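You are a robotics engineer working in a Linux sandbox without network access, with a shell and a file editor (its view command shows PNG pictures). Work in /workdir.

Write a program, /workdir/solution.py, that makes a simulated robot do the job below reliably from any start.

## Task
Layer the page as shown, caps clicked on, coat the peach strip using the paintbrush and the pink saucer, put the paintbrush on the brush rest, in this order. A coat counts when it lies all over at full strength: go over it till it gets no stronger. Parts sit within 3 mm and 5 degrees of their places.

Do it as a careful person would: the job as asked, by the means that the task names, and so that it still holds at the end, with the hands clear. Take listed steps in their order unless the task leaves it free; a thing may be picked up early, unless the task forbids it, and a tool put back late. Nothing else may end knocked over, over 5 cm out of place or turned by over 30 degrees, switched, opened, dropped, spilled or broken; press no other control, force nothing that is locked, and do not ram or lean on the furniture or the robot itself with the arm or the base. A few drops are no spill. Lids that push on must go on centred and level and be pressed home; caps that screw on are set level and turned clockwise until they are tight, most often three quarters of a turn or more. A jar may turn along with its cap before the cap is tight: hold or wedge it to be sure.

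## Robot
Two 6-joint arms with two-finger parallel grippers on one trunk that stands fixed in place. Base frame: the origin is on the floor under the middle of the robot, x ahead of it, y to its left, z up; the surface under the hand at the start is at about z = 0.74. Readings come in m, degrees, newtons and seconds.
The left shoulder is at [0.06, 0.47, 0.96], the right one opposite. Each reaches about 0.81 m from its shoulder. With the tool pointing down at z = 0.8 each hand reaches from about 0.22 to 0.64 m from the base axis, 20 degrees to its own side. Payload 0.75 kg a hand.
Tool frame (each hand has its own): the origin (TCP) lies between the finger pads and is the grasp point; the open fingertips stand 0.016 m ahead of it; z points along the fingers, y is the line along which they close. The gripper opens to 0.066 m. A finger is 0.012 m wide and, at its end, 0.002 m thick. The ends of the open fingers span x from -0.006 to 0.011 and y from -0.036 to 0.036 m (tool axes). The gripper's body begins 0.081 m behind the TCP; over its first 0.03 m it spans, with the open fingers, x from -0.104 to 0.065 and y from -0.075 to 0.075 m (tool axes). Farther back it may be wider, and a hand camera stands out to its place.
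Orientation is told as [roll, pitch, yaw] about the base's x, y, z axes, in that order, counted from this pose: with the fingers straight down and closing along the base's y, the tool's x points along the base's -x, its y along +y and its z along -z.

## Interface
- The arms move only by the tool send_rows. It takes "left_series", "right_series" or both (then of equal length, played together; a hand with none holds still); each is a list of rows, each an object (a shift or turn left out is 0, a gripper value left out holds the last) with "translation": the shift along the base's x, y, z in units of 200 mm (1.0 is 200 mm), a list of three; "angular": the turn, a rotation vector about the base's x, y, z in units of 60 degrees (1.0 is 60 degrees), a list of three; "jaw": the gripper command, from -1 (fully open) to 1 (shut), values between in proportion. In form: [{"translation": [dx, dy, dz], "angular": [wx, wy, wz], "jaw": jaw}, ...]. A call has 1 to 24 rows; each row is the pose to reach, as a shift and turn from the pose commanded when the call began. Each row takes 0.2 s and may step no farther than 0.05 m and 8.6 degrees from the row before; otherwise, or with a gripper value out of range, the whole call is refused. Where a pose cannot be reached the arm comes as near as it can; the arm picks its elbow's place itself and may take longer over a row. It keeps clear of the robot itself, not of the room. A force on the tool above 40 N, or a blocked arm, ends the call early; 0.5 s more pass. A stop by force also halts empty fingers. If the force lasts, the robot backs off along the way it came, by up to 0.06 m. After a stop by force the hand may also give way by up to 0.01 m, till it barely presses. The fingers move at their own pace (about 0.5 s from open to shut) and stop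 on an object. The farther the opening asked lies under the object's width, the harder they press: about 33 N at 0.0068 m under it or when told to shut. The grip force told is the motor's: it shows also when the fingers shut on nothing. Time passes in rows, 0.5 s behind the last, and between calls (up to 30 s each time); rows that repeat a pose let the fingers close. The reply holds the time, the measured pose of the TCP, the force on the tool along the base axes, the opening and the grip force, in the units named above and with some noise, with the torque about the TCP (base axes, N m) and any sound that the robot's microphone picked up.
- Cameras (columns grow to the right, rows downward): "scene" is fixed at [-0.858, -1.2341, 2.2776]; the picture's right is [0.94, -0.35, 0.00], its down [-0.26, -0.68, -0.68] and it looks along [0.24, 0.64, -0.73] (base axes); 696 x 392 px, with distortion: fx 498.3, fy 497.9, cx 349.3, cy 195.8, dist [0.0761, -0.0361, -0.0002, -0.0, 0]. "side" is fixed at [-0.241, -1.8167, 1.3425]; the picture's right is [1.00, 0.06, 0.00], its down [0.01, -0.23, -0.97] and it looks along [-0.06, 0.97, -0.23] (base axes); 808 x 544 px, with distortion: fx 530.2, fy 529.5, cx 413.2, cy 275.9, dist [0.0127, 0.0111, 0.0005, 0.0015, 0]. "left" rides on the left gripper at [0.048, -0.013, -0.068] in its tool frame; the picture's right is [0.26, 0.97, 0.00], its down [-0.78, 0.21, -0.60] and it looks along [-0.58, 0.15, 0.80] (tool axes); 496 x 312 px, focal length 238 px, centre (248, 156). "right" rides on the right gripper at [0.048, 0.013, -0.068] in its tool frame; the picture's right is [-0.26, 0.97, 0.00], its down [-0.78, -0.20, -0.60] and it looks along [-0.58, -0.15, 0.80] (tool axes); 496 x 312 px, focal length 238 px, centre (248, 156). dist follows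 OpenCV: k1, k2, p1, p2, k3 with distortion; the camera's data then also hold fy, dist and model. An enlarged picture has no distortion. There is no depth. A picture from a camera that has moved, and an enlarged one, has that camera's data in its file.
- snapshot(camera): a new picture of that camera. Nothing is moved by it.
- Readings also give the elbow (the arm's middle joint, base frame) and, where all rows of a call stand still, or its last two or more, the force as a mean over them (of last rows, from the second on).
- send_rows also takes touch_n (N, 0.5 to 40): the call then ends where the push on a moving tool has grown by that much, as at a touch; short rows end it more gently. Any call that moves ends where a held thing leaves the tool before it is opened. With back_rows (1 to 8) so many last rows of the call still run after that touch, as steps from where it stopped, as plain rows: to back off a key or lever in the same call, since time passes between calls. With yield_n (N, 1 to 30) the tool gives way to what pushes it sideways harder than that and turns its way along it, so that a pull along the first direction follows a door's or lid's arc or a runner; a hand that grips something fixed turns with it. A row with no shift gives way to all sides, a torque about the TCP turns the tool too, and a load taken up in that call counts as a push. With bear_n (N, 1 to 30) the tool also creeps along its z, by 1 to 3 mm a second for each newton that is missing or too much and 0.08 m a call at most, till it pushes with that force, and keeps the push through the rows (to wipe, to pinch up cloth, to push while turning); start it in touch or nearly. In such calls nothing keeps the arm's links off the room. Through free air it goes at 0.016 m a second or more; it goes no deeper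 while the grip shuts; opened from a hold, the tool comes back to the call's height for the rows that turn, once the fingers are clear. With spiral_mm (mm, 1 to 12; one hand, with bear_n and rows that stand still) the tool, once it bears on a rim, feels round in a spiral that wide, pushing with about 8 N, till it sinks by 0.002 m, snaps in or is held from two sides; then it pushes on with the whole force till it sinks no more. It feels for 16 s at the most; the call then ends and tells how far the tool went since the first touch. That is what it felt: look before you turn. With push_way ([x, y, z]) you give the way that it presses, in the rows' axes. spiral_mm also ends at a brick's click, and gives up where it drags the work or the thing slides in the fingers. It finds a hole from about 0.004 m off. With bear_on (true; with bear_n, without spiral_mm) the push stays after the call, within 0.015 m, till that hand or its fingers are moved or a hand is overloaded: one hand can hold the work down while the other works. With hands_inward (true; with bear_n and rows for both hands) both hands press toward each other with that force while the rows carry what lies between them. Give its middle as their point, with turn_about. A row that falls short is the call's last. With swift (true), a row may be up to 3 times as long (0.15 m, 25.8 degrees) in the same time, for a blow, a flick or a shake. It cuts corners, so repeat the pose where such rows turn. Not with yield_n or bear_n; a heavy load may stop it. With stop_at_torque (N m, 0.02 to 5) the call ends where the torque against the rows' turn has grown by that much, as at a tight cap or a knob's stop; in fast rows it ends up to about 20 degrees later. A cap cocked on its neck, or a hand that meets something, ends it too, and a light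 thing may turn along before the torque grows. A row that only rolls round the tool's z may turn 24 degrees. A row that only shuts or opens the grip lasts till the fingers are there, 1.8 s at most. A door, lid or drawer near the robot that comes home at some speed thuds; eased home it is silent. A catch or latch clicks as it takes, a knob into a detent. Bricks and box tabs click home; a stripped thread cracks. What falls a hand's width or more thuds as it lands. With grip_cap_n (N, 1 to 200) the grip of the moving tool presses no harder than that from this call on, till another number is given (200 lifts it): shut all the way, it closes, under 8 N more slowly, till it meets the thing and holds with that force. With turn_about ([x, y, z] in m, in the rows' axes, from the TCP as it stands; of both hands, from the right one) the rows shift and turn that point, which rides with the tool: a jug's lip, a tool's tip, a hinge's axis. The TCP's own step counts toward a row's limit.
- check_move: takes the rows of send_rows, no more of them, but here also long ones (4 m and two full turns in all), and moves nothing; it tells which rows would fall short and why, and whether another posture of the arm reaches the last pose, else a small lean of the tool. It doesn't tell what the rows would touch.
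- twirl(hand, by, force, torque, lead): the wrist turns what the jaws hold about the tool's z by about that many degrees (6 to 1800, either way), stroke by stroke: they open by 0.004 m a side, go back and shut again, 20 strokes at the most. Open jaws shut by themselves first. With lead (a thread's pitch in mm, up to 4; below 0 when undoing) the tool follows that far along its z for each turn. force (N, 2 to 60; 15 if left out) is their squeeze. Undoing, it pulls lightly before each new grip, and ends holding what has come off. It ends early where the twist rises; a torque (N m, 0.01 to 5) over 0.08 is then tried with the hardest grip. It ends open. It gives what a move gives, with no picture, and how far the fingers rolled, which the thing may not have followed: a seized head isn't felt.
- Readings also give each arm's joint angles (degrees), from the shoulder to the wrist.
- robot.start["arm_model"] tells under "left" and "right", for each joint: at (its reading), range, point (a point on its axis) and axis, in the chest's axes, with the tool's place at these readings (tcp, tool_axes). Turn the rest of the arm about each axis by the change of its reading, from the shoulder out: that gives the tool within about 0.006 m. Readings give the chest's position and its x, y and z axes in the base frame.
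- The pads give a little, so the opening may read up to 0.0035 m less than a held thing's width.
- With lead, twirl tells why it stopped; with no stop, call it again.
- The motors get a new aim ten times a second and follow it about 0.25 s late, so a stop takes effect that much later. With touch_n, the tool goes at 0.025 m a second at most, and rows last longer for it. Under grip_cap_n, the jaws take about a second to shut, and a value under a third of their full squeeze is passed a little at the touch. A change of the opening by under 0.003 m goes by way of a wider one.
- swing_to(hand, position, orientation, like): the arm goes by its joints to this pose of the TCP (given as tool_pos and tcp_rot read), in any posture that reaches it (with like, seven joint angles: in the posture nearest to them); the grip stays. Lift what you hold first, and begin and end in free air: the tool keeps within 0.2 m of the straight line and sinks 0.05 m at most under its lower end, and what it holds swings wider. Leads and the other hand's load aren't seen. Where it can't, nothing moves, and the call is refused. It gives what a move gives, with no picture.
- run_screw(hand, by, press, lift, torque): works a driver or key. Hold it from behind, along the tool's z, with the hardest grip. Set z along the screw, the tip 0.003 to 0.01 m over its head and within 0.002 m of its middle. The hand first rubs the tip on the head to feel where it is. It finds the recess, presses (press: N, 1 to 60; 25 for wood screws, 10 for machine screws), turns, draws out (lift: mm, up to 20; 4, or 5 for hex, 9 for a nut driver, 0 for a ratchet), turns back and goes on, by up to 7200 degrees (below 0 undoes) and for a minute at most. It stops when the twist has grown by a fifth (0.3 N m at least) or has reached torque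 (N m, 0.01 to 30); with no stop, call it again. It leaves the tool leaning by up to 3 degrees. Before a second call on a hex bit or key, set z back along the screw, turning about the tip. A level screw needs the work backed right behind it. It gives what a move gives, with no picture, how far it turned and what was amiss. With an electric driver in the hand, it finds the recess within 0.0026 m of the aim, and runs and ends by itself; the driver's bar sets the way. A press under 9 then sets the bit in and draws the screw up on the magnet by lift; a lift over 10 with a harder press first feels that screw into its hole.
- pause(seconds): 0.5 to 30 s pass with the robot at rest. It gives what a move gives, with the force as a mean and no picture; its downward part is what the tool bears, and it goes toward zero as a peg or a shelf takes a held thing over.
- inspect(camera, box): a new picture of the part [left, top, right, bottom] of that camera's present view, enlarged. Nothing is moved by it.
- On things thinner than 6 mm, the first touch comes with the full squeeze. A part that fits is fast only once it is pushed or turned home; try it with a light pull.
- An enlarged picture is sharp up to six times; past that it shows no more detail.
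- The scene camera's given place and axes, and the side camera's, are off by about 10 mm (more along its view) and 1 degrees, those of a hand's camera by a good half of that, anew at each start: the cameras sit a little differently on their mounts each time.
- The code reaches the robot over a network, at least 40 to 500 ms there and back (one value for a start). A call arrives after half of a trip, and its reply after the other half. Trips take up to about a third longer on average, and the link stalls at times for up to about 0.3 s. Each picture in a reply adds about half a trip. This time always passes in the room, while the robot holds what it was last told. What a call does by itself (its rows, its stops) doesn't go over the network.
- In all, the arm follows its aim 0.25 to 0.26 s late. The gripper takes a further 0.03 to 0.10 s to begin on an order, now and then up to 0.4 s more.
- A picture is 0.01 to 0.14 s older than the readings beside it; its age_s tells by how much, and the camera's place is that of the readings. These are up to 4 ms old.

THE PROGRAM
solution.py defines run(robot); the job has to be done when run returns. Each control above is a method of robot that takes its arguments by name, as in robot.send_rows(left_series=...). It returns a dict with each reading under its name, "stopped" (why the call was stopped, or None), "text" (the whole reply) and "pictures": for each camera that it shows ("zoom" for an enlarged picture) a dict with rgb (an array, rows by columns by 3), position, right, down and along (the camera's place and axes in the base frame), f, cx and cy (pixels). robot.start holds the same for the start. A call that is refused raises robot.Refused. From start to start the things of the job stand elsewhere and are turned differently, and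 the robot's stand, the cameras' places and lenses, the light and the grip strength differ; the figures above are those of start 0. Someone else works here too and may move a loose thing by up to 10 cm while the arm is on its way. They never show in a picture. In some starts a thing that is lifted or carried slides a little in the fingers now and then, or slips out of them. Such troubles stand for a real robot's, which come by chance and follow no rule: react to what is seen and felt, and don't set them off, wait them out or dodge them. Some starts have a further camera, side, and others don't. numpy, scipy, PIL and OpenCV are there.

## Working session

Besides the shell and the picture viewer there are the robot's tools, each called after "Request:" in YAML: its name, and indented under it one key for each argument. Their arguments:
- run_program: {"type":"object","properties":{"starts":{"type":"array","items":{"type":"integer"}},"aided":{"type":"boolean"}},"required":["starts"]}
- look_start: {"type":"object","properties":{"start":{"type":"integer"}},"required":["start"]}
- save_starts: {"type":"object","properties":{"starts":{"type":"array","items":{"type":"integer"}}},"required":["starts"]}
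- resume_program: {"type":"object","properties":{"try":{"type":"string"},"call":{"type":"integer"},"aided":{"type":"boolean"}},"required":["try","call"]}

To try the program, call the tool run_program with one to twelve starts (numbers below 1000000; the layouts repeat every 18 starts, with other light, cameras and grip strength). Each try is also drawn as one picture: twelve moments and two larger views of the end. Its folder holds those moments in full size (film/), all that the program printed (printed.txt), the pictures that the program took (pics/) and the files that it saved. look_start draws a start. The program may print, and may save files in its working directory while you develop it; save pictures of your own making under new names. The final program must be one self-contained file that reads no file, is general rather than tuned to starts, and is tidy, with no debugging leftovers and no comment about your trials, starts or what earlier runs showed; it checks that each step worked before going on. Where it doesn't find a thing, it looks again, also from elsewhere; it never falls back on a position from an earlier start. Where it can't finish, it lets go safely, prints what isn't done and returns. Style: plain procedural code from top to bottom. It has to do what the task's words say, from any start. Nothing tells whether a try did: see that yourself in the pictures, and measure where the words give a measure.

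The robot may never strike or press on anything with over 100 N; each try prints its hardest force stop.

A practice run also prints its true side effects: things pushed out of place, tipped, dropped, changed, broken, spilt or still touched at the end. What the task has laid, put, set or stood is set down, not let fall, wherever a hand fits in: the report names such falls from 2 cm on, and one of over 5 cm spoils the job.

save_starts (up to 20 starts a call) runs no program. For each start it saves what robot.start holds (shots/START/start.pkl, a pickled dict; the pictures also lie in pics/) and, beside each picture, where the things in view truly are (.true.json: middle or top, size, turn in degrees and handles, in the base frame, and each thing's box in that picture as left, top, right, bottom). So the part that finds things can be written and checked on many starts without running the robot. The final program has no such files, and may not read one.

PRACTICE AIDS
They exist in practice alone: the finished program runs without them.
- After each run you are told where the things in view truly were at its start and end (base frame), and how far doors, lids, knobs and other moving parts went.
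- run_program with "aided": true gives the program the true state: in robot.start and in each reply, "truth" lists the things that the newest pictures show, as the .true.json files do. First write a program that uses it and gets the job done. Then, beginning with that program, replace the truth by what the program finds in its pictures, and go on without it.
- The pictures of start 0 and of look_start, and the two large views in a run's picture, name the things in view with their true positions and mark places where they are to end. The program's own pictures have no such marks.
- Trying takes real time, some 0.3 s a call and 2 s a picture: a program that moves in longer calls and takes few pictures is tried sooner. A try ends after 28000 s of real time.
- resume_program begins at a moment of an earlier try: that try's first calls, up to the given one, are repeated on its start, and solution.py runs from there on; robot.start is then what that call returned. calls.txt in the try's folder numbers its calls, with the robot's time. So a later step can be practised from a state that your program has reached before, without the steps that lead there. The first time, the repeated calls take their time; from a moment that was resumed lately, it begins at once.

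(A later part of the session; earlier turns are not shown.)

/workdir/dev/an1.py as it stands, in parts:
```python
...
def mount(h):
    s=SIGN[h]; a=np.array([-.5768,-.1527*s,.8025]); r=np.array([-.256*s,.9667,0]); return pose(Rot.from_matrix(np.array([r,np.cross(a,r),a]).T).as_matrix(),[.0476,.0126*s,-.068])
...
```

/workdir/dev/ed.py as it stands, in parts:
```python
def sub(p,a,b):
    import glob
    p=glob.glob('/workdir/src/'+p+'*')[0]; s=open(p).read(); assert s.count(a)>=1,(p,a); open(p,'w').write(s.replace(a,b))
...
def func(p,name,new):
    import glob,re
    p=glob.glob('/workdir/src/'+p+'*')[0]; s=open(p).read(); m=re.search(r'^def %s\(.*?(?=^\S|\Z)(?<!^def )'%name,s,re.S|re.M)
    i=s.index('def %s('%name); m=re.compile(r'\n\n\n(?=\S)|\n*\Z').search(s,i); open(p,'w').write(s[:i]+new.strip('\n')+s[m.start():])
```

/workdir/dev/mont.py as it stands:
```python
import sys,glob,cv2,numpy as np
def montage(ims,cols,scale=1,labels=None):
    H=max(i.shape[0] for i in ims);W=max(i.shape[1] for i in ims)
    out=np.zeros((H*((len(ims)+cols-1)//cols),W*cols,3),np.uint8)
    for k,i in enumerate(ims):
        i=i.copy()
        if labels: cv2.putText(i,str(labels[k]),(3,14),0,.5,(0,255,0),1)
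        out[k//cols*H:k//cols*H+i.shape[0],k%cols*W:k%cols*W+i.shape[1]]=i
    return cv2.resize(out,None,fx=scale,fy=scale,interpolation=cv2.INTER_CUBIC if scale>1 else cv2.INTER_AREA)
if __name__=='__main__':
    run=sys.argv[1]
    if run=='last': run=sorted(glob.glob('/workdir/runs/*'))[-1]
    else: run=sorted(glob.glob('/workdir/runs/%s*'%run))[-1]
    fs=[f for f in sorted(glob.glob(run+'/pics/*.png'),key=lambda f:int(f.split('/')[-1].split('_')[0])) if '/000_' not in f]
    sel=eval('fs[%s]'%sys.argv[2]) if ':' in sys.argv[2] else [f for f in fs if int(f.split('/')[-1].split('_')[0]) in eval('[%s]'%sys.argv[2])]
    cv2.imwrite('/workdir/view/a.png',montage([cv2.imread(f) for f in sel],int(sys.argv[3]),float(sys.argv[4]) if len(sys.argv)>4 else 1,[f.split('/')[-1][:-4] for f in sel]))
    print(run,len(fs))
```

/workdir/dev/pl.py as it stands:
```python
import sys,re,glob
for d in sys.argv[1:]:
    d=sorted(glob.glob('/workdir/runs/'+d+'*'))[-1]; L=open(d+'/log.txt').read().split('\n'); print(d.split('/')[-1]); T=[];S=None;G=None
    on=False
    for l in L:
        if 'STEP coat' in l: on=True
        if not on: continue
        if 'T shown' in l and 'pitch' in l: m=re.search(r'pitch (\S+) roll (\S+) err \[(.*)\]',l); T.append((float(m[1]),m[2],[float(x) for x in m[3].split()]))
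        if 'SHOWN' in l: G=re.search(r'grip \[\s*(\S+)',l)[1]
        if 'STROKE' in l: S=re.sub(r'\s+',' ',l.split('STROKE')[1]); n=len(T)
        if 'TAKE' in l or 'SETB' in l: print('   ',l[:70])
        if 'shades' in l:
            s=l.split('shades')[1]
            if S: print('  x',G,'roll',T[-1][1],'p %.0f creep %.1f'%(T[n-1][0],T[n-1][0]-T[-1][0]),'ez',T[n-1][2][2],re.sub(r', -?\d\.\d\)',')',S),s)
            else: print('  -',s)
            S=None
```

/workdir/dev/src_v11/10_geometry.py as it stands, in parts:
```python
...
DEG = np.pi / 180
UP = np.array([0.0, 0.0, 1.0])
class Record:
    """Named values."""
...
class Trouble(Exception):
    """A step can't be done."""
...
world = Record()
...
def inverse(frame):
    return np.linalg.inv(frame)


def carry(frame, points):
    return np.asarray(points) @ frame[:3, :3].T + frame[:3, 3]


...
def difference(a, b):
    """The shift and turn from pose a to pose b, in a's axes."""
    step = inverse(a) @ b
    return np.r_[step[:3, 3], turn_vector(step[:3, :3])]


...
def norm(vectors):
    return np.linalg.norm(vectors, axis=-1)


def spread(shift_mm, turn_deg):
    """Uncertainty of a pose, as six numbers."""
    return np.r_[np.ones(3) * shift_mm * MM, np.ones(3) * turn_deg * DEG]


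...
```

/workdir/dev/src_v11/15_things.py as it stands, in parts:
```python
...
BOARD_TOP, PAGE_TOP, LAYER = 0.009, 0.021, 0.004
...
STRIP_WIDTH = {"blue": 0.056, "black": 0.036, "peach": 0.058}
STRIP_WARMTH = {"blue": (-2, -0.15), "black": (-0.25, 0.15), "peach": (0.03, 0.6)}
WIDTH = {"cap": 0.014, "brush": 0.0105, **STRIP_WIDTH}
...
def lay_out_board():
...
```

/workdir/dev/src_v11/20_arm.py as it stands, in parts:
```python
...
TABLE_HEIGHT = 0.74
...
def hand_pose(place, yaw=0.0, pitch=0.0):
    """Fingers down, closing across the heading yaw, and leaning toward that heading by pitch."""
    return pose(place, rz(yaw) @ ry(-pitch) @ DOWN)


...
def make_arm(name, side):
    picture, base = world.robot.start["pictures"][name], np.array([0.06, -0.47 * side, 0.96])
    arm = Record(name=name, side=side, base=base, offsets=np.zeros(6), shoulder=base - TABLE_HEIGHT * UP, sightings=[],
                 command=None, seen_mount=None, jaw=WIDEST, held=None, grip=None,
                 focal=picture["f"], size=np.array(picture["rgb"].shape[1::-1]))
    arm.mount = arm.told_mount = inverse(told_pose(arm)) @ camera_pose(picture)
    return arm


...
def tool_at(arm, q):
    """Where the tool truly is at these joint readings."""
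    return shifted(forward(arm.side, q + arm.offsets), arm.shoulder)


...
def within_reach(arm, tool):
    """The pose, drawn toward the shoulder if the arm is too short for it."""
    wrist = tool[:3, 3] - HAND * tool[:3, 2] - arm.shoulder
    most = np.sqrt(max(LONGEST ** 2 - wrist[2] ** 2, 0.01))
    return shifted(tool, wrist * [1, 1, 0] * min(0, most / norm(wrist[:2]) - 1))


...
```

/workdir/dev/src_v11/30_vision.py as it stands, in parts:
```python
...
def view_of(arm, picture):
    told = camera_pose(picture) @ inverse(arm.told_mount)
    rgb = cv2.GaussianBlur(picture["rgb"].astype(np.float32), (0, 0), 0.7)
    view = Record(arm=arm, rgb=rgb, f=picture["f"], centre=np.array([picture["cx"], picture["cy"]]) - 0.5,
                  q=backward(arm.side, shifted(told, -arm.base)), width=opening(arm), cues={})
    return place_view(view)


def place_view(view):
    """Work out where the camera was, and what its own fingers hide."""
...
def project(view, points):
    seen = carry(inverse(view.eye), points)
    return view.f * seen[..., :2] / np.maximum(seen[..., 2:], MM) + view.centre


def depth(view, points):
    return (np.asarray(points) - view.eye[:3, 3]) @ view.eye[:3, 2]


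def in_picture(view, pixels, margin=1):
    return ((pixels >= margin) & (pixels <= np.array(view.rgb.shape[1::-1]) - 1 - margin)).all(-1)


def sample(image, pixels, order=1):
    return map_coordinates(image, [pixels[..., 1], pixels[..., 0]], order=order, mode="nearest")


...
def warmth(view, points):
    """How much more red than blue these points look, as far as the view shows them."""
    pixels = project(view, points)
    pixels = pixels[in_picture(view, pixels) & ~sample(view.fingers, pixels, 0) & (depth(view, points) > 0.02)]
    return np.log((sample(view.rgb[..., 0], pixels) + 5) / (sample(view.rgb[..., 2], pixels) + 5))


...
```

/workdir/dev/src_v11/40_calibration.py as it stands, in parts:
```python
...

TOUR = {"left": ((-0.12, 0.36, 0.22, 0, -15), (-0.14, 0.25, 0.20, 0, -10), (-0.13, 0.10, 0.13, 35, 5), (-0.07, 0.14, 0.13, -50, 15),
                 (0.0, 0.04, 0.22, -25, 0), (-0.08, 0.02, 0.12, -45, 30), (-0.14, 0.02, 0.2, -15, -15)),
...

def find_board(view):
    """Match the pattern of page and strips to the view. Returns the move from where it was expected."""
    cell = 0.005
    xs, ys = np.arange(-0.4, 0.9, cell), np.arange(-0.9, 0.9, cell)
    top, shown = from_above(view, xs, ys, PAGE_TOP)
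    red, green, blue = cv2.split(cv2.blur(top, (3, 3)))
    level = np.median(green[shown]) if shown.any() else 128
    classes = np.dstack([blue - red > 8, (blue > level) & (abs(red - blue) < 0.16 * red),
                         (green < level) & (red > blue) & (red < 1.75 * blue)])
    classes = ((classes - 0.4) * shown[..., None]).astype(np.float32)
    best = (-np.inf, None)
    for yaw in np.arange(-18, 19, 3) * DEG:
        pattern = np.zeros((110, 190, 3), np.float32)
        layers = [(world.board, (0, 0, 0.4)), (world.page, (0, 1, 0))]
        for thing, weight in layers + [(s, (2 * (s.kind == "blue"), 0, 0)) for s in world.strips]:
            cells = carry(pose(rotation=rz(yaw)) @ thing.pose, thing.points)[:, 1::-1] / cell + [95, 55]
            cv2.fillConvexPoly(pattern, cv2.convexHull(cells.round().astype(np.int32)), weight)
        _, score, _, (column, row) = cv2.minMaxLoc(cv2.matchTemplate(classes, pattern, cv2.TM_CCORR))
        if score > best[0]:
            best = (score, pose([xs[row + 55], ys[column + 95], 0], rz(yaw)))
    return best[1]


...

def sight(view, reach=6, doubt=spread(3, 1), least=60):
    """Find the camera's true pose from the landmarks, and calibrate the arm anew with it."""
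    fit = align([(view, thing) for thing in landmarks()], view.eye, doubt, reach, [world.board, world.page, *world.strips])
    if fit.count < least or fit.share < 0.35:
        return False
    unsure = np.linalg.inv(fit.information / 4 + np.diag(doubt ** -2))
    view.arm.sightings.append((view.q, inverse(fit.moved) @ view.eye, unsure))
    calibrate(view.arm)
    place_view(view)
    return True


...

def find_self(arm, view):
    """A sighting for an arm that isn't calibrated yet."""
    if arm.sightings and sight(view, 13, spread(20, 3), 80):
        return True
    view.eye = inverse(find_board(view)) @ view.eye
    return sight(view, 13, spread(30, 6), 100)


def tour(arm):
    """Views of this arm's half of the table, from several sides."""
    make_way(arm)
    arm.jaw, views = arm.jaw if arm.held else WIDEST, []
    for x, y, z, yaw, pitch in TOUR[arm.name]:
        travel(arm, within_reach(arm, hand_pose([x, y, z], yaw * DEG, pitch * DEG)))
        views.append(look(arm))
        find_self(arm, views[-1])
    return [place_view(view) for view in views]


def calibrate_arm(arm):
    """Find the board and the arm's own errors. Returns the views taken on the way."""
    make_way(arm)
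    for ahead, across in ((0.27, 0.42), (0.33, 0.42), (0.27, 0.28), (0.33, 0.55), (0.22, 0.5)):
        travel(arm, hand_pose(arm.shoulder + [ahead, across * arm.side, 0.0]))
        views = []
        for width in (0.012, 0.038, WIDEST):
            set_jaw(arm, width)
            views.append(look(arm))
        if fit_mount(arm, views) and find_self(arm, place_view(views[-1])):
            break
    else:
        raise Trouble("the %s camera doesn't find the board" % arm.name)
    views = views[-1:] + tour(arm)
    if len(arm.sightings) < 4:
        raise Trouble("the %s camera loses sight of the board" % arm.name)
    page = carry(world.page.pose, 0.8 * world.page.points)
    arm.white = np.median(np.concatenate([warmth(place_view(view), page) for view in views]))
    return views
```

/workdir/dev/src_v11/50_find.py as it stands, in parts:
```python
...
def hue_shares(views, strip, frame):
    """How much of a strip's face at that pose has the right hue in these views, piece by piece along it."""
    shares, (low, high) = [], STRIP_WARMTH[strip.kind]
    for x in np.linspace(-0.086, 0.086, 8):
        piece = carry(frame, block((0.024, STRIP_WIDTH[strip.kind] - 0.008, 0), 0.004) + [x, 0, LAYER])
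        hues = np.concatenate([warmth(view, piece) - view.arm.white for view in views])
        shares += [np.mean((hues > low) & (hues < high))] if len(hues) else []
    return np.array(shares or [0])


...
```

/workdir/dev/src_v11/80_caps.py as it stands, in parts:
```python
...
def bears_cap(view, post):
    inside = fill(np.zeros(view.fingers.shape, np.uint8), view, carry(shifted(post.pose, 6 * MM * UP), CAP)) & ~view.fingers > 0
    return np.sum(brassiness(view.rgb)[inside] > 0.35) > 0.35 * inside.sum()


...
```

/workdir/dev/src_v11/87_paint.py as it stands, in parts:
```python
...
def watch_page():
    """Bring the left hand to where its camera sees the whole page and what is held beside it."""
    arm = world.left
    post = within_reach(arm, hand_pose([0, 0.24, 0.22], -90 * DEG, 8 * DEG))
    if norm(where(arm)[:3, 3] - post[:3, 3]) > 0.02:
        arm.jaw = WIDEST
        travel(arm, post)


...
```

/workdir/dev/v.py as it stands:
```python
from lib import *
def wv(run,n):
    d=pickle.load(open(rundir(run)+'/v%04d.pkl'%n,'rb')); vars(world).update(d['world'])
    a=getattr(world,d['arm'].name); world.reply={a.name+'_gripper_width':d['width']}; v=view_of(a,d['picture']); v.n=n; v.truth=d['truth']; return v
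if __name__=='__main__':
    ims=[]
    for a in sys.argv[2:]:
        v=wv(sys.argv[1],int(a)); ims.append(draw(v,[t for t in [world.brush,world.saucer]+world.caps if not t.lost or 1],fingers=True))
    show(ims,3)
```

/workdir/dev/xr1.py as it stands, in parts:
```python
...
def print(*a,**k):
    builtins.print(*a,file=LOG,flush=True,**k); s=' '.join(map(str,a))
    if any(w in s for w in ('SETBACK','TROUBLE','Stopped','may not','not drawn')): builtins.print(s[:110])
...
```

View /workdir/view/a.png

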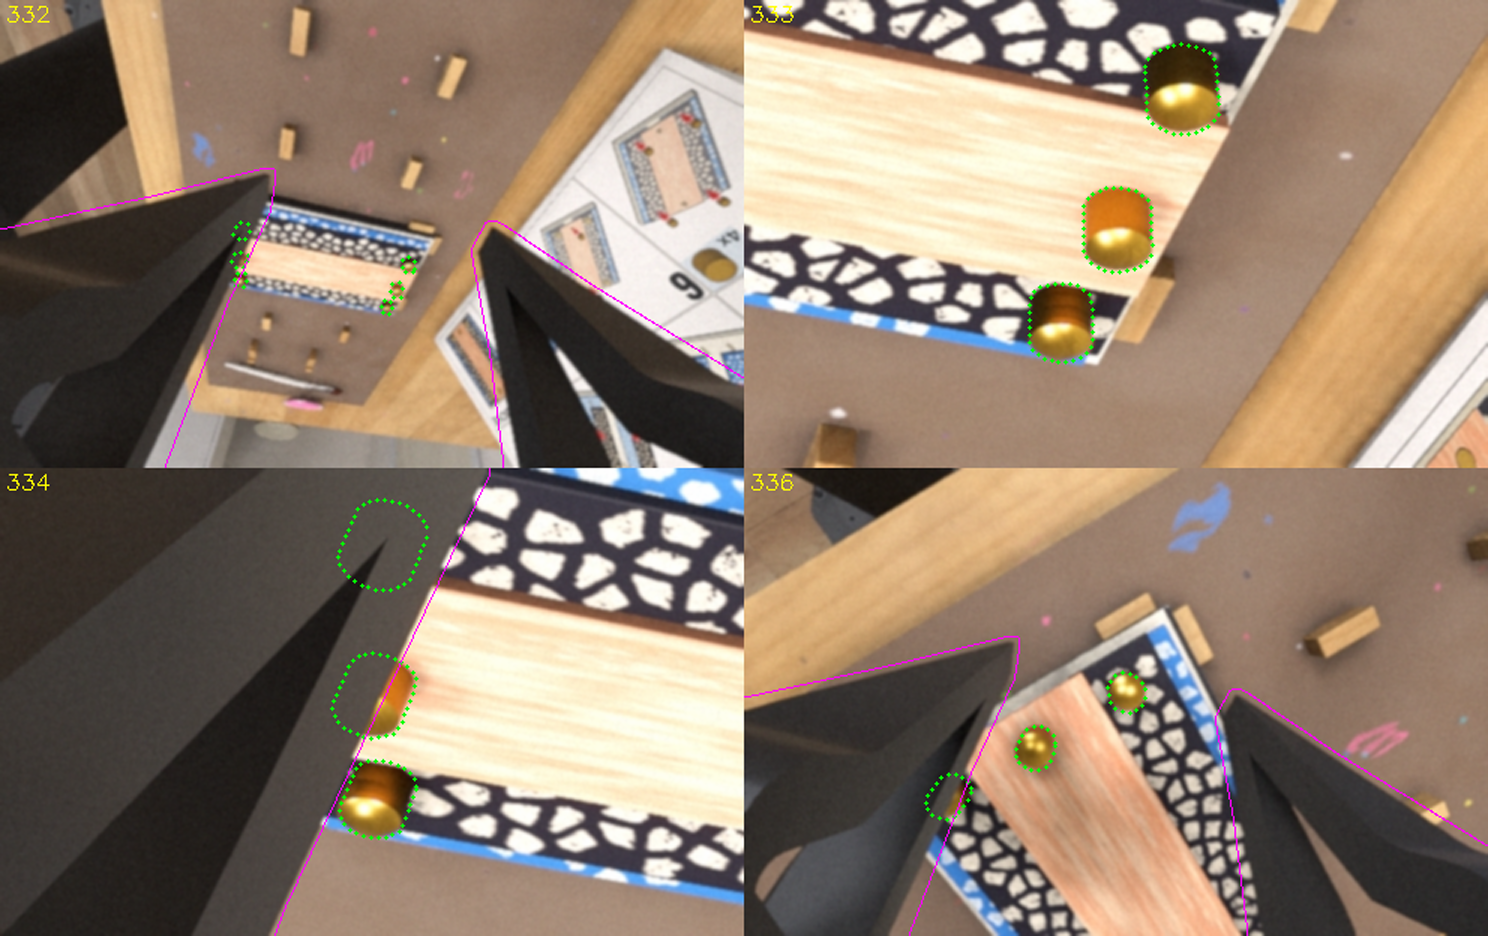

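```bash
cd /workdir/dev && cat ed.py && python3 - <<'E'
from ed import *
sub('15','STRIP_WARMTH = {"blue": (-2, -0.15), "black": (-0.25, 0.15), "peach": (0.03, 0.6)}','STRIP_WARMTH = {"blue": (-2, -0.08), "black": (-0.18, 0.22), "peach": (0.1, 0.67)}')
sub('20','''focal=picture["f"], size=np.array(picture["rgb"].shape[1::-1]))''','''focal=picture["f"], size=np.array(picture["rgb"].shape[1::-1]), balance=np.ones(3, np.float32))''')
sub('30','''picture["rgb"].astype(np.float32), (0, 0), 0.7)''','''picture["rgb"].astype(np.float32) * arm.balance, (0, 0), 0.7)''')
func('30','warmth','''def colours(view, points):
    """The colours of these points, as far as the view shows them."""
    pixels = project(view, points)
    pixels = pixels[in_picture(view, pixels) & ~sample(view.fingers, pixels, 0) & (depth(view, points) > 0.02)]
    return np.stack([sample(view.rgb[..., channel], pixels) for channel in range(3)], axis=1)
''')
sub('50','''        hues = np.concatenate([warmth(view, piece) - view.arm.white for view in views])
''','''        red, _, blue = np.vstack([colours(view, piece) for view in views]).T + 5
        hues = np.log(red / blue)
''')
sub('40','''def find_board(view):
    """Match the pattern of page and strips to the view. Returns the move from where it was expected."""''','''def find_board(view, cast):
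    """Match the pattern of page and strips to a view with that warm a cast. Returns the move from where it was expected."""''')
sub('40','cv2.split(cv2.blur(top, (3, 3)))','cv2.split(cv2.blur(top, (3, 3)) * [1 - cast, 1, 1 + cast])')
sub('40','def sight(view, reach=6, doubt=spread(3, 1), least=60):','def sight(view, reach=6, doubt=spread(3, 1), least=60, share=0.35):')
sub('40','fit.count < least or fit.share < 0.35','fit.count < least or fit.share < share')
func('40','find_self','''def find_self(arm, view):
    """A sighting for an arm that isn't calibrated yet."""
    expected = view.eye
    if arm.sightings and sight(view, 13, spread(20, 3), 80, 0.65):
        return True
    for cast in (0, 0.08, -0.08):
        view.eye = expected
        view.eye = inverse(find_board(view, cast)) @ expected
        if sight(view, 13, spread(30, 6), 150, 0.8):
            return True
    return False


def balance_colours(arm, views):
    """Take the colour cast out of this camera's pictures, going by the brown of the board's long edges."""
    edges = np.array(list(product((-0.135, 0.135), np.arange(-0.4, 0.4, 0.01), [BOARD_TOP])))
    seen = np.vstack([colours(view, edges) for view in views]) + 1
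    gains = np.float32(BOARD_BROWN / np.median(seen / seen[:, 1:2], axis=0))
    arm.balance = arm.balance * gains
    for view in views:
        view.rgb, view.cues = view.rgb * gains, {}
''')
sub('40','''    views = views[-1:] + tour(arm)
    if len(arm.sightings) < 4:
        raise Trouble("the %s camera loses sight of the board" % arm.name)
    page = carry(world.page.pose, 0.8 * world.page.points)
    arm.white = np.median(np.concatenate([warmth(place_view(view), page) for view in views]))
    return views''','''    views = [place_view(view) for view in views[-1:] + tour(arm)]
    if len(arm.sightings) < 4:
        raise Trouble("the %s camera loses sight of the board" % arm.name)
    balance_colours(arm, views)
    return views''')
sub('40','''TOUR = {''','''BOARD_BROWN = np.array([1.22, 1, 0.835])
TOUR = {''')
sub('80','> 0.35) > 0.35 * inside.sum()','> 0.35) >= 0.35 * inside.sum()')
sub('87','''    """Bring the left hand to where its camera sees the whole page and what is held beside it."""
    arm = world.left
    post = within_reach(arm, hand_pose([0, 0.24, 0.22], -90 * DEG, 8 * DEG))''','''    """Bring the left hand to where its camera sees, between the fingers, the whole page and what is held beside it."""
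    arm = world.left
    post = within_reach(arm, hand_pose([2.5 * arm.mount[1, 3], 0.24, 0.22], -90 * DEG, 8 * DEG))''')
E
grep -n "warmth\|\.white" ../src/*; echo "Record.balance=np.ones(3,np.float32)" >> lib.py
cat > t44.py <<'E'
from v import *
import copy
S=pickle.load(open('surveys.pkl','rb'))
world.left=world.right=Record(held=None); lay_out_board()
rng=np.random.default_rng(int(sys.argv[1])); amp=float(sys.argv[2]); bad=0
for run,old,seq in S[int(sys.argv[3])::int(sys.argv[4])] if len(sys.argv)>3 else S:
    arm=copy.deepcopy(old); arm.sightings=[]; arm.offsets=np.zeros(6); arm.shoulder=arm.base-TABLE_HEIGHT*UP; arm.mount=arm.seen_mount[0]; arm.balance=np.ones(3,np.float32)
    g=np.exp(amp*rng.normal(size=3)*[1,0,1])*np.exp(amp*rng.normal()); res=''; views=[]; t0=time.time()
    for n,p,w in seq:
        if w<.06: continue
        p=dict(p,rgb=(p['rgb']*g).clip(0,255)); world.reply={arm.name+'_gripper_width':w}; v=view_of(arm,p); views.append(v)
        res+='+' if find_self(arm,v) else '-'
    if not arm.sightings: print(run,arm.name,'NONE',g.round(2)); continue
    views=[place_view(v) for v in views]; balance_colours(arm,views)
    q=views[1].q; d=difference(tool_at(old,q),tool_at(arm,q))
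    print(run[9:],arm.name[0],res,'%.1f'%(norm(d[:3])*1e3),g.round(2),arm.balance.round(2),'%.1fs'%(time.time()-t0))
E
(python3 t44.py 0 0 0 2 > o1.txt &  python3 t44.py 0 0 1 2 > o2.txt; wait); paste o1.txt o2.txt
```

```text
def sub(p,a,b):
    import glob
    p=glob.glob('/workdir/src/'+p+'*')[0]; s=open(p).read(); assert s.count(a)>=1,(p,a); open(p,'w').write(s.replace(a,b))
def cut(p,a):
    import glob
    p=glob.glob('/workdir/src/'+p+'*')[0]; s=open(p).read(); open(p,'w').write(s[:s.index(a)])
def add(p,t):
    import glob
    open(glob.glob('/workdir/src/'+p+'*')[0],'a').write(t)
def func(p,name,new):
    import glob,re
    p=glob.glob('/workdir/src/'+p+'*')[0]; s=open(p).read(); m=re.search(r'^def %s\(.*?(?=^\S|\Z)(?<!^def )'%name,s,re.S|re.M)
    i=s.index('def %s('%name); m=re.compile(r'\n\n\n(?=\S)|\n*\Z').search(s,i); open(p,'w').write(s[:i]+new.strip('\n')+s[m.start():])
100 r ++++++-+++ 0.0 [1. 1. 1.] [0.99 1.   1.  ] 1.3s	100 l ++++++++ 0.0 [1. 1. 1.] [0.95 1.   1.05] 0.7s
101 r ++++++-+++ 0.0 [1. 1. 1.] [1.03 1.   0.97] 1.2s	101 l ++++++++ 0.0 [1. 1. 1.] [0.97 1.   0.99] 0.8s
102 r ++++++-+-+ 0.0 [1. 1. 1.] [0.99 1.   1.  ] 1.6s	102 l ++++++++ 0.0 [1. 1. 1.] [1.02 1.   0.99] 0.7s
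103 r ++++++-+++ 0.0 [1. 1. 1.] [1.05 1.   1.  ] 1.2s	103 l ++++++++ 0.0 [1. 1. 1.] [1.08 1.   0.98] 0.7s
104 r ++++++-+++ 0.0 [1. 1. 1.] [0.99 1.   1.02] 1.2s	104 l ++++++++ 0.0 [1. 1. 1.] [1.02 1.   1.01] 0.7s
105 r ++++++-+++ 0.0 [1. 1. 1.] [0.99 1.   1.  ] 1.2s	105 l ++++++++ 0.0 [1. 1. 1.] [1.01 1.   1.  ] 0.6s
106 r ++++++-+-+ 0.0 [1. 1. 1.] [1.01 1.   0.99] 1.6s	106 l ++++++++ 0.0 [1. 1. 1.] [1. 1. 1.] 0.7s
107 r ++++++++-+ 0.0 [1. 1. 1.] [1.01 1.   1.03] 1.2s	107 l ++++++++ 0.0 [1. 1. 1.] [0.99 1.   1.03] 0.7s
108 r ++++++-+-+ 0.0 [1. 1. 1.] [1. 1. 1.] 1.6s	108 l ++++++++ 0.0 [1. 1. 1.] [1.07 1.   0.97] 0.7s
109 r ++++++-+-+ 0.0 [1. 1. 1.] [1.   1.   0.98] 1.6s	109 l ++++++++ 0.0 [1. 1. 1.] [1.   1.   0.98] 0.7s
110 r ++++++-+-+ 0.0 [1. 1. 1.] [1.03 1.   0.99] 1.7s	110 l ++++++++ 0.0 [1. 1. 1.] [0.99 1.   1.01] 0.7s
111 r ++++++-+-+ 0.0 [1. 1. 1.] [0.92 1.   1.07] 1.7s	111 l ++++++++ 0.0 [1. 1. 1.] [0.99 1.   1.02] 0.8s
112 r +++++++-+++ 0.2 [1. 1. 1.] [1.04 1.   0.98] 1.3s	112 l ++++++++ 0.0 [1. 1. 1.] [1. 1. 1.] 0.7s
113 r ++++++-+-+ 0.0 [1. 1. 1.] [1.   1.   0.98] 1.6s	113 l ++++++++ 0.0 [1. 1. 1.] [1.01 1.   0.97] 0.6s
114 r ++++++-+++ 0.0 [1. 1. 1.] [1.   1.   1.02] 1.4s	114 l ++++++++ 0.0 [1. 1. 1.] [0.93 1.   1.05] 0.7s
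115 r ++++++-+++ 0.0 [1. 1. 1.] [1.02 1.   1.01] 1.3s	115 l ++++++++ 0.0 [1. 1. 1.] [1.03 1.   1.  ] 0.7s
116 r ++++++++++ 0.0 [1. 1. 1.] [0.99 1.   1.  ] 0.9s	116 l ++++++++ 0.0 [1. 1. 1.] [1. 1. 1.] 0.6s
117 r ++++++-+++ 0.0 [1. 1. 1.] [1.01 1.   0.96] 1.2s	117 l ++++++++ 0.0 [1. 1. 1.] [1.02 1.   0.98] 0.7s
118 r ++++++-+++ 0.0 [1. 1. 1.] [0.99 1.   1.  ] 1.3s	118 l ++++++++ 0.0 [1. 1. 1.] [0.98 1.   1.  ] 0.7s
119 r ++++++-+++ 0.0 [1. 1. 1.] [1.01 1.   1.  ] 1.2s	119 l ++++++++ 0.0 [1. 1. 1.] [0.97 1.   1.04] 0.6s
120 r ++++++-+++ 0.0 [1. 1. 1.] [1.01 1.   1.03] 1.2s	120 l ++++++++ 0.0 [1. 1. 1.] [0.99 1.   1.  ] 0.7s
121 r ++++++-+++ 0.0 [1. 1. 1.] [1.   1.   1.02] 1.1s	121 l ++++++++ 0.0 [1. 1. 1.] [0.99 1.   1.02] 0.6s
122 r ++++++-+-+ 0.0 [1. 1. 1.] [0.98 1.   1.06] 1.6s	122 l ++++++++ 0.0 [1. 1. 1.] [0.97 1.   1.05] 0.7s
123 r ++++++-+++ 0.0 [1. 1. 1.] [1.   1.   1.02] 1.2s	123 l ++++++++ 0.0 [1. 1. 1.] [0.99 1.   1.03] 0.7s
124 r ++++++-+-+ 0.0 [1. 1. 1.] [1.01 1.   0.98] 1.6s	124 l ++++++++ 0.0 [1. 1. 1.] [0.99 1.   1.  ] 0.7s
125 r ++++++-+++ 0.0 [1. 1. 1.] [0.99 1.   1.02] 1.2s	125 l ++++++++ 0.0 [1. 1. 1.] [0.95 1.   1.05] 0.7s
126 r ++++++-+++ 0.0 [1. 1. 1.] [1.02 1.   1.  ] 1.2s	126 l ++++++++ 0.0 [1. 1. 1.] [1.   1.   1.03] 0.7s
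127 r ++++++-+++ 0.0 [1. 1. 1.] [0.99 1.   1.01] 1.2s	127 l ++++++++ 0.0 [1. 1. 1.] [0.99 1.   1.01] 0.7s
128 r ++++++-+++ 0.0 [1. 1. 1.] [1.03 1.   1.07] 1.2s	128 l ++++++++ 0.0 [1. 1. 1.] [0.99 1.   1.01] 0.6s
129 r ++++++-+++ 0.0 [1. 1. 1.] [0.97 1.   1.03] 1.2s	129 l ++++++++ 0.0 [1. 1. 1.] [0.94 1.   1.02] 0.7s
130 r ++++++-+-+ 0.0 [1. 1. 1.] [1. 1. 1.] 1.6s	130 l ++++++++ 0.0 [1. 1. 1.] [0.98 1.   1.07] 0.7s
131 r ++++++-+-+ 0.0 [1. 1. 1.] [1.04 1.   0.96] 1.5s	131 l ++++++++ 0.0 [1. 1. 1.] [1.   1.   0.98] 0.7s
132 r ++++++-+++ 0.0 [1. 1. 1.] [1.07 1.   0.97] 1.2s	132 l ++++++++ 0.0 [1. 1. 1.] [1.04 1.   0.98] 0.6s
133 r ++++++-+-+ 0.0 [1. 1. 1.] [0.99 1.   1.  ] 1.6s	133 l +++++++++ 36.1 [1. 1. 1.] [0.9  1.   1.07] 0.9s
134 r ++++++++++ 0.0 [1. 1. 1.] [1.03 1.   0.94] 0.8s	134 l ++++++++ 0.0 [1. 1. 1.] [1.08 1.   0.93] 0.7s
135 r ++++++-+++ 0.0 [1. 1. 1.] [0.93 1.   1.03] 1.1s	135 l ++++++++ 0.0 [1. 1. 1.] [0.95 1.   1.03] 0.6s
```

```bash
cd /workdir/dev && (python3 t44.py 1 0.08 0 2 > o1.txt &  python3 t44.py 2 0.08 1 2 > o2.txt; wait); cat o1.txt o2.txt | awk '$3 ~ /^-/ || $4>0.8 || /NONE/' ; echo; (python3 t44.py 3 0.08 0 2 > o1.txt &  python3 t44.py 4 0.08 1 2 > o2.txt; wait); cat o1.txt o2.txt | awk '$3 ~ /^-/ || $4>0.8 || /NONE/'; python3 pl.py 095_start12{4,5,6,7,8,9} 095_start13{0,1,2,4,5} | grep -v "^  -" | cut -c1-130
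```

```text
133 l +++++++++ 36.1 [1.07 0.97 1.01] [0.81 1.   1.02] 0.8s

133 l +++++++++ 36.1 [0.93 0.91 0.96] [0.88 1.   1.02] 0.8s
095_start124
    [340] TAKE right brush [  40 -541    7] tilt 1 yaw 0 pitch 13 w 0.03 s
    [343] SETBACK the paintbrush has moved
    [350] TAKE right brush [ 115 -551    7] tilt 1 yaw 1 pitch 13 w 0.03 s
    [370] TAKE right brush [  -8 -148   26] tilt 0 yaw 0 pitch 50 w 0.03 s
  x -20 roll -31 p 54 creep 4.4 ez -1.0  14 0.0 [(50, 35), (70, 35)]  104/61 103/57 103/55 102/60 95/94 89/87 61/58
  x -19 roll -29 p 50 creep 5.6 ez -1.3  8 0.0 [(50, 35), (70, 35)]  65/61 63/58 61/55 60/60 55/57 65/61 61/58
  x -22 roll -29 p 46 creep 4.5 ez -1.4  14 0.0 [(50, 35), (70, 35)]  66/61 63/57 61/55 60/59 55/57 66/61 61/57
095_start125
    [311] TAKE right brush [  37 -526    7] tilt 1 yaw 15 pitch 13 w 0.03 
    [329] TAKE right brush [  -6 -148   26] tilt 0 yaw 0 pitch 29 w 0.03 s
  x -14 roll -31 p 29 creep 1.2 ez -1.3  14 0.0 [(50, 35), (70, 35)]  69/65 68/64 65/60 65/63 95/94 102/100 101/99
  x -14 roll -30 p 28 creep 3.5 ez -1.2  6 0.0 [(50, 35), (70, 35)]  65/60 64/60 61/56 60/59 56/56 65/59 63/59
  x -14 roll -30 p 24 creep 2.3 ez -1.1  14 0.0 [(50, 35), (70, 35)]  66/61 65/61 62/57 61/60 57/57 66/60 64/60
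095_start126
    [375] TAKE right brush [  43 -524    7] tilt 1 yaw 15 pitch 13 w 0.03 
    [393] TAKE right brush [  -7 -149   26] tilt 0 yaw 0 pitch 44 w 0.03 s
  x -17 roll -29 p 39 creep 4.4 ez -1.4  14 0.0 [(50, 35), (70, 35)]  100/61 101/61 103/62 102/97 98/100 101/98 100/98
  x -17 roll -29 p 35 creep 1.6 ez 1.6  11 0.0 [(50, 35), (70, 35)]  96/61 97/60 99/62 103/96 98/100 101/98 97/95
  x -16 roll -29 p 32 creep 4.1 ez -1.0  11 0.0 [(60, 35), (70, 35)]  63/61 62/60 57/56 57/59 52/56 62/59 62/60
    [481] TAKE right brush [ -23 -234   30] tilt 0 yaw 0 pitch 45 w 0.03 s
  x -16 roll -30 p 46 creep 4.9 ez -1.3  14 0.0 [(50, 35), (70, 35)]  63/60 62/60 58/56 57/59 53/56 62/59 62/59
095_start127
    [301] TAKE right brush [ -22 -235   30] tilt 0 yaw 0 pitch 50 w 0.03 s
  x -19 roll -31 p 52 creep 2.8 ez -1.4  14 0.0 [(50, 35), (70, 35)]  69/64 68/64 65/61 65/65 96/95 104/101 103/101
  x -18 roll -30 p 50 creep 2.6 ez -0.5  6 0.0 [(50, 35), (70, 35)]  68/63 67/62 64/60 64/64 59/61 68/64 65/64
  x -20 roll -29 p 48 creep 0.9 ez -0.2  14 0.0 [(50, 35), (70, 35)]  71/66 70/65 67/63 67/67 61/64 71/68 68/67
    [392] TAKE right brush [ -26 -238   31] tilt 35 yaw 0 pitch 1 w 0.03 s
    [404] TAKE right brush [  42 -522    7] tilt 1 yaw 15 pitch 13 w 0.03 
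    [423] TAKE right brush [ -10 -151   26] tilt 0 yaw 0 pitch 50 w 0.03 s
    [443] TAKE right brush [ -24 -238   30] tilt 42 yaw 0 pitch 1 w 0.03 s
    [454] TAKE right brush [  41 -521    7] tilt 1 yaw 15 pitch 13 w 0.03 
    [472] TAKE right brush [  -9 -150   26] tilt 0 yaw 0 pitch 49 w 0.03 s
095_start128
    [330] TAKE right brush [  21 -314   16] tilt 1 yaw 44 pitch 13 w 0.03 
    [349] TAKE right brush [  -8 -148   26] tilt 0 yaw 0 pitch 30 w 0.03 s
  x -21 roll -29 p 32 creep 1.9 ez -1.3  14 0.0 [(60, 35), (70, 35)]  62/58 91/89 100/95 101/96 91/61 95/64 99/96
  x -20 roll -29 p 30 creep 0.1 ez 2.0  10 0.0 [(60, 35), (70, 35)]  62/58 63/86 59/92 58/96 53/61 61/58 61/58
  x -22 roll -28 p 30 creep 0.6 ez 1.6  3 0.0 [(60, 35), (70, 35)]  62/58 63/59 58/55 57/58 52/55 61/58 61/58
  x -22 roll -29 p 30 creep 0.7 ez -1.5  14 0.0 [(70, 35), (70, 35)]  63/60 61/59 57/56 56/58 51/55 61/58 61/59
095_start129
    [431] TAKE right brush [  20 -479    7] tilt 1 yaw -14 pitch 13 w 0.03
    [451] TAKE right brush [  -6 -152   30] tilt 3 yaw 0 pitch 46 w 0.03 s
  x -13 roll -29 p 47 creep 1.7 ez -1.5  14 0.0 [(60, 30), (70, 35)]  62/60 61/60 56/56 55/58 85/87 99/94 103/100
  x -13 roll -28 p 45 creep 3.4 ez -1.2  6 0.0 [(60, 30), (70, 35)]  62/60 61/60 56/56 55/58 86/87 99/94 103/100
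  x -12 roll -29 p 41 creep 4.2 ez -0.6  6 0.0015 [(50, 25), (70, 35)]  62/60 60/59 56/55 55/58 50/54 60/58 60/59
  x -17 roll -30 p 37 creep 2.6 ez -1.6  14 0.0 [(60, 25), (70, 35)]  62/60 60/59 56/56 55/58 51/54 60/58 60/59
    [565] TAKE right brush [ -30 -234   30] tilt 0 yaw 0 pitch 49 w 0.03 s
095_start130
    [343] TAKE right brush [ -22 -235   30] tilt 0 yaw 0 pitch 29 w 0.03 s
  x -18 roll -29 p 30 creep 1.9 ez -0.1  14 0.0 [(60, 35), (70, 35)]  104/60 101/58 102/56 103/60 93/57 98/68 100/91
  x -16 roll -29 p 28 creep 4.2 ez 0.6  8 0.0 [(60, 35), (70, 35)]  65/60 63/57 61/55 60/59 55/57 73/61 96/58
  x -20 roll -29 p 25 creep 3.4 ez 0.1  1 0.0 [(60, 35), (70, 35)]  65/60 63/57 61/55 60/59 55/56 65/61 60/58
  x -19 roll -29 p 22 creep 2.2 ez 0.3  14 0.0 [(70, 35), (70, 35)]  66/60 63/57 61/55 60/59 55/56 65/61 60/58
095_start131
    [363] TAKE right brush [ -21 -325   16] tilt 1 yaw -15 pitch 43 w 0.03
    [384] TAKE right brush [  -9 -149   26] tilt 0 yaw 0 pitch 49 w 0.03 s
  x -19 roll -31 p 50 creep 7.0 ez -1.0  14 0.0 [(50, 30), (70, 35)]  102/101 72/104 68/102 108/103 61/63 65/61 64/61
  x -25 roll -30 p 46 creep 1.6 ez -1.4  6 0.0 [(60, 30), (70, 35)]  67/62 66/62 62/59 61/62 56/58 66/62 65/62
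  x -25 roll -30 p 44 creep 0.4 ez 0.7  14 0.0 [(60, 30), (70, 35)]  66/62 66/62 62/59 61/62 56/58 66/62 65/62
095_start132
    [298] TAKE right brush [  39 -526    7] tilt 1 yaw 15 pitch 13 w 0.03 
    [317] TAKE right brush [  -7 -150   26] tilt 0 yaw 0 pitch 29 w 0.03 s
  x -16 roll -30 p 30 creep 2.4 ez -1.2  14 0.0 [(60, 35), (70, 35)]  65/60 64/59 68/56 100/59 98/88 103/93 102/99
  x -15 roll -29 p 28 creep 4.4 ez -1.9  7 0.0 [(60, 35), (70, 35)]  65/61 63/59 61/56 59/58 54/55 65/59 61/57
  x -15 roll -29 p 23 creep 1.9 ez -1.6  14 0.0 [(70, 35), (70, 35)]  66/61 62/59 60/56 58/58 53/55 64/60 61/57
095_start134
    [384] TAKE right brush [   2 -314   16] tilt 1 yaw 30 pitch 13 w 0.03 
    [402] TAKE right brush [  -7 -149   26] tilt 0 yaw 0 pitch 45 w 0.03 s
  x -17 roll -30 p 46 creep 4.2 ez -0.7  14 0.0 [(50, 35), (70, 35)]  64/61 92/60 102/56 98/59 94/57 100/66 102/98
  x -17 roll -29 p 42 creep 6.4 ez -1.6  7 0.0 [(50, 35), (70, 35)]  64/61 62/60 59/56 59/59 55/57 64/60 63/61
  x -17 roll -29 p 35 creep 4.1 ez -1.2  14 0.0 [(60, 35), (70, 35)]  63/60 62/60 59/55 59/58 54/57 64/59 62/60
095_start135
    [368] TAKE right brush [  38 -493    7] tilt 1 yaw -13 pitch 43 w 0.03
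    [390] TAKE right brush [  -8 -147   26] tilt 0 yaw 0 pitch 50 w 0.03 s
  x -24 roll -29 p 52 creep 0.3 ez 0.8  14 0.0 [(50, 35), (70, 35)]  106/99 102/68 103/56 104/58 60/56 62/57 62/58
  x -25 roll -29 p 51 creep 0.2 ez 0.9  5 0.0 [(50, 35), (70, 35)]  62/59 62/60 57/56 57/58 53/55 62/57 62/58
  x -24 roll -29 p 51 creep 0.8 ez 0.0  14 0.0 [(50, 35), (70, 35)]  63/60 62/60 58/56 58/58 53/55 62/57 61/58
```

```bash
cd /workdir && sed -n '/STEP rest_brush/,$p' runs/095_start127/log.txt | cut -c1-150 | head -70; grep -n -B12 -A14 "slipped" runs/095_start129/log.txt | cut -c1-150
```

```text
[384] STEP rest_brush [] t=647
[386]   settle 1.2 mm 1
  [387] let go [ -44.3 -234.6   37.2] F [0.5, -1.0, 3.1] None w 0.0086 22.8
[392]   loc see_brush brush [-1.4 -1.7  0.5 10.5 -1.  -0.2] 105 0.80 True
[392]   loc see_brush brush [ -1.5  -1.2   1.4 -19.5  -1.2   1. ] 113 0.88 True
[392]   loc see_brush brush [-2.5 -2.3 -0.2  9.9 -2.1 -2.4] 110 0.84 True
[392] TAKE right brush [ -26 -238   31] tilt 35 yaw 0 pitch 1 w 0.03 score 2.45
  [394] sight right False [0. 0. 0. 0. 0. 0.] left [0. 0. 0. 0. 0. 0.]
[394]   loc see_before_g brush [-0.9  0.1  0.4 -0.4 -0.1 -0.1] 110 0.77 True
[395]   settle 2.0 mm 0
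[397]   settle 0.1 mm 1
[398]   held 0.0096 [ 1.1 -0.2 -0.2  0.4  0.   0.1]
[399]   settle 1.7 mm 0
  [400] let go [  60.3 -520.9   18.9] F [-0.2, 0.4, 0.1] None w 0.0096 22.9
  [404] sight right False [0. 0. 0. 0. 0. 0.] left [0. 0. 0. 0. 0. 0.]
[404]   loc see_brush brush [ 0.4  3.6 -0.9 -0.8  0.   0.2] 117 0.87 True
[404]   loc see_brush brush [-0.5  4.5 -2.1 -6.1 -0.4  1.7] 85 0.64 True
[404]   loc see_brush brush [ 0.3  4.5  0.7 13.4 -0.8 -0.3] 100 0.76 True
[404] TAKE right brush [  42 -522    7] tilt 1 yaw 15 pitch 13 w 0.03 score 4.01
  [406] sight right False [0. 0. 0. 0. 0. 0.] left [0. 0. 0. 0. 0. 0.]
[406]   loc see_before_g brush [ 3.4 -1.1  0.6 -0.7 -0.1 -0.5] 97 0.75 True
[407]   settle 1.2 mm 0
[409]   settle 0.8 mm 1
[410]   held 0.0109 [-4.9 -1.1  0.   0.8 -0.1  0.3]
[414] SHOWN loaded False grip [19  0 10] pitch 15.7 roll 0 w 0.0109
[415] T shown pivot [  11 -115   74] bend 0.1 slope 25 pitch 15.1 roll -6 err [0.3 0.1 0.1]
[417]   settle 1.2 mm 1
  [418] let go [   8.7 -151.7   38.6] F [-0.4, -0.9, 0.9] None w 0.0109 22.9
  [423] sight right True [-0.7  2.1 -0.6  0.3  0.1  0.1] left [-0.7  2.1 -0.6  0.3  0.1  0.1]
[423]   loc see_brush brush [-0.1  1.1 -0.1 -0.8 -0.5  0.5] 113 0.88 True
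[423]   loc see_brush brush [-0.3  1.8  0.1 -7.6  0.1  0.6] 93 0.74 True
[423]   loc see_brush brush [-0.4  0.9  0.6  9.9 -1.2 -0.7] 92 0.72 True
[423] TAKE right brush [ -10 -151   26] tilt 0 yaw 0 pitch 50 w 0.03 score 4.34
  [425] sight right True [ 2.  -1.1  0.4 -0.2 -0.3  0.1] left [ 1.8 -1.2  0.5 -0.2 -0.3  0.1]
[425]   loc see_before_g brush [ 1.1  0.1 -0.  -0.2 -0.2 -0.1] 82 0.78 True
[426]   settle 1.8 mm 0
[429]   settle 0.4 mm 2
[430]   held 0.0086 [-2.   0.1  0.3  0.2 -0.2 -0.1]
  [433] sight left True [-2.1 -0.2 -1.4 -0.1  0.2  0.1] left [-2.  -0.2 -1.4 -0.1  0.2  0.1]
[434] SHOWN loaded False grip [-20   4   7] pitch 50.3 roll -30 w 0.0086
[435] T shown pivot [  10 -119   67] bend 0.1 slope 26 pitch 50.8 roll -31 err [ 0.1 -1.3 -1.1]
[437]   settle 0.9 mm 1
  [438] let go [ -44.3 -233.5   38.7] F [-1.1, -1.0, 4.2] None w 0.0086 22.7
[443]   loc see_brush brush [ 1.7 -2.5  0.5 11.4 -0.7 -0.5] 95 0.73 True
[443]   loc see_brush brush [  0.2  -1.8   1.8 -12.2  -1.7   1.4] 110 0.85 True
[443]   loc see_brush brush [ 0.  -3.  -0.5  5.1 -0.9 -1.7] 108 0.82 True
[443] TAKE right brush [ -24 -238   30] tilt 42 yaw 0 pitch 1 w 0.03 score 2.45
  [445] sight right False [0. 0. 0. 0. 0. 0.] left [0. 0. 0. 0. 0. 0.]
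[445]   loc see_before_g brush [-0.5  0.4  0.7 -0.4 -0.1  0.6] 116 0.77 True
[446]   settle 1.3 mm 0
[447]   settle 0.4 mm 0
[448]   held 0.0099 [ 0.4  0.  -1.2  0.4 -0.5 -0.3]
[449]   settle 1.9 mm 0
  [450] let go [  58.2 -520.1   17.2] F [-1.5, -0.6, -1.3] None w 0.0096 23.1
  [454] sight right False [0. 0. 0. 0. 0. 0.] left [0. 0. 0. 0. 0. 0.]
[454]   loc see_brush brush [ 1.7  4.1 -0.2 -1.8  0.5 -0.2] 117 0.87 True
[454]   loc see_brush brush [-1.1  5.7 -2.  -6.8 -1.7  3.3] 85 0.64 True
[454]   loc see_brush brush [ 0.9  4.8  0.8 10.4 -1.1 -1.2] 91 0.69 True
[454] TAKE right brush [  41 -521    7] tilt 1 yaw 15 pitch 13 w 0.03 score 4.01
  [456] sight right False [0. 0. 0. 0. 0. 0.] left [0. 0. 0. 0. 0. 0.]
[456]   loc see_before_g brush [ 2.1 -0.8  0.6 -0.7 -0.2 -0.4] 94 0.73 True
[458]   settle 1.2 mm 1
[459]   settle 0.7 mm 0
[460]   held 0.0112 [-2.7 -0.7 -0.1  0.8 -0.2  0.2]
[464] SHOWN loaded False grip [18  0 10] pitch 15.2 roll 0 w 0.0112
[465] T shown pivot [  10 -115   72] bend 0.1 slope 25 pitch 14.8 roll -4 err [ 0.5  0.6 -0.4]
[466]   settle 1.5 mm 0
  [467] let go [  10.5 -150.9   38.1] F [-0.4, -1.4, 0.4] None w 0.0112 23.0
  [472] sight right True [-0.8  2.3 -0.6  0.3  0.1  0.1] left [-0.8  2.2 -0.6  0.3  0.1  0.1]
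[472]   loc see_brush brush [-0.8  0.8 -0.1 -1.  -0.8  0.3] 114 0.88 True
192-[333]   settle 1.2 mm 6
193-  [335] heard: snap
194-[335]   press 12 from 7.7 to [-0.2 -0.7 -0.4] [0.76, -0.28, 16.13] ['snap']
195-  [336] let go [81.5  2.5 55.1] F [2.0, -0.8, 6.1] None w 0.0123 32.8
196-CKPT  338
197-[338] STEP cap_post [array([-86,   0,  33])] t=588
198-[338] TAKE right cap [  15 -426    7] tilt 89 yaw 87 pitch 48 w 0.03 score 1.26
199-[343]   loc see_before_g cap [-0.1 -0.4  0.7 -5.3 -0.   0. ] 49 0.77 True
200-[344]   settle 1.3 mm 0
201-[346]   settle 0.6 mm 1
202-[347]   held 0.0125 [ 0.1 -0.5 -0.8 -4.  -0.  -3.6]
203-  [348] STOPPED stopped in row 24 (right hand): the held thing left the tool; the commanded pose is now the measured one
204:[349] SETBACK something has slipped from the fingers
205-  [353] sight right True [ 1.8  1.9 -0.2  0.2 -0.4 -0.1] left [ 1.8  1.7 -0.3  0.2 -0.4 -0.1]
206-[359] check [-116 -197   15] -> [(array([-116, -196,   16]), 179, 155)]
207-[359] TAKE left cap [-116 -196   16] tilt 178 yaw -40 pitch 48 w 0.03 score 2.47
208-  [363] sight left False [0. 0. 0. 0. 0. 0.] left [0. 0. 0. 0. 0. 0.]
209-[364]   loc see_before_g cap [-2.2 -2.8 -0.1  0.   0.  -0. ] 29 0.58 True
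210-[366]   settle 0.7 mm 1
211-[370]   settle 1.1 mm 3
212-[371]   held 0.0125 [-3.6 -0.7  1.5  0.  -0.  -0. ]
213-[374]   settle 2.0 mm 1
214-  [375] let go [-97.9 161.9  29.4] F [2.5, 0.4, 0.3] None w 0.0125 32.9
215-[380] check [-109  156   20] -> [(array([-106,  158,   16]), 89, -157)]
216-[380] TAKE left cap [-106  158   16] tilt 88 yaw 23 pitch 48 w 0.03 score 2.87
217-  [382] sight left False [0. 0. 0. 0. 0. 0.] left [0. 0. 0. 0. 0. 0.]
218-[383]   loc see_before_g cap [ 0.1  1.   3.4  0.5  0.  -0. ] 42 0.84 True
```

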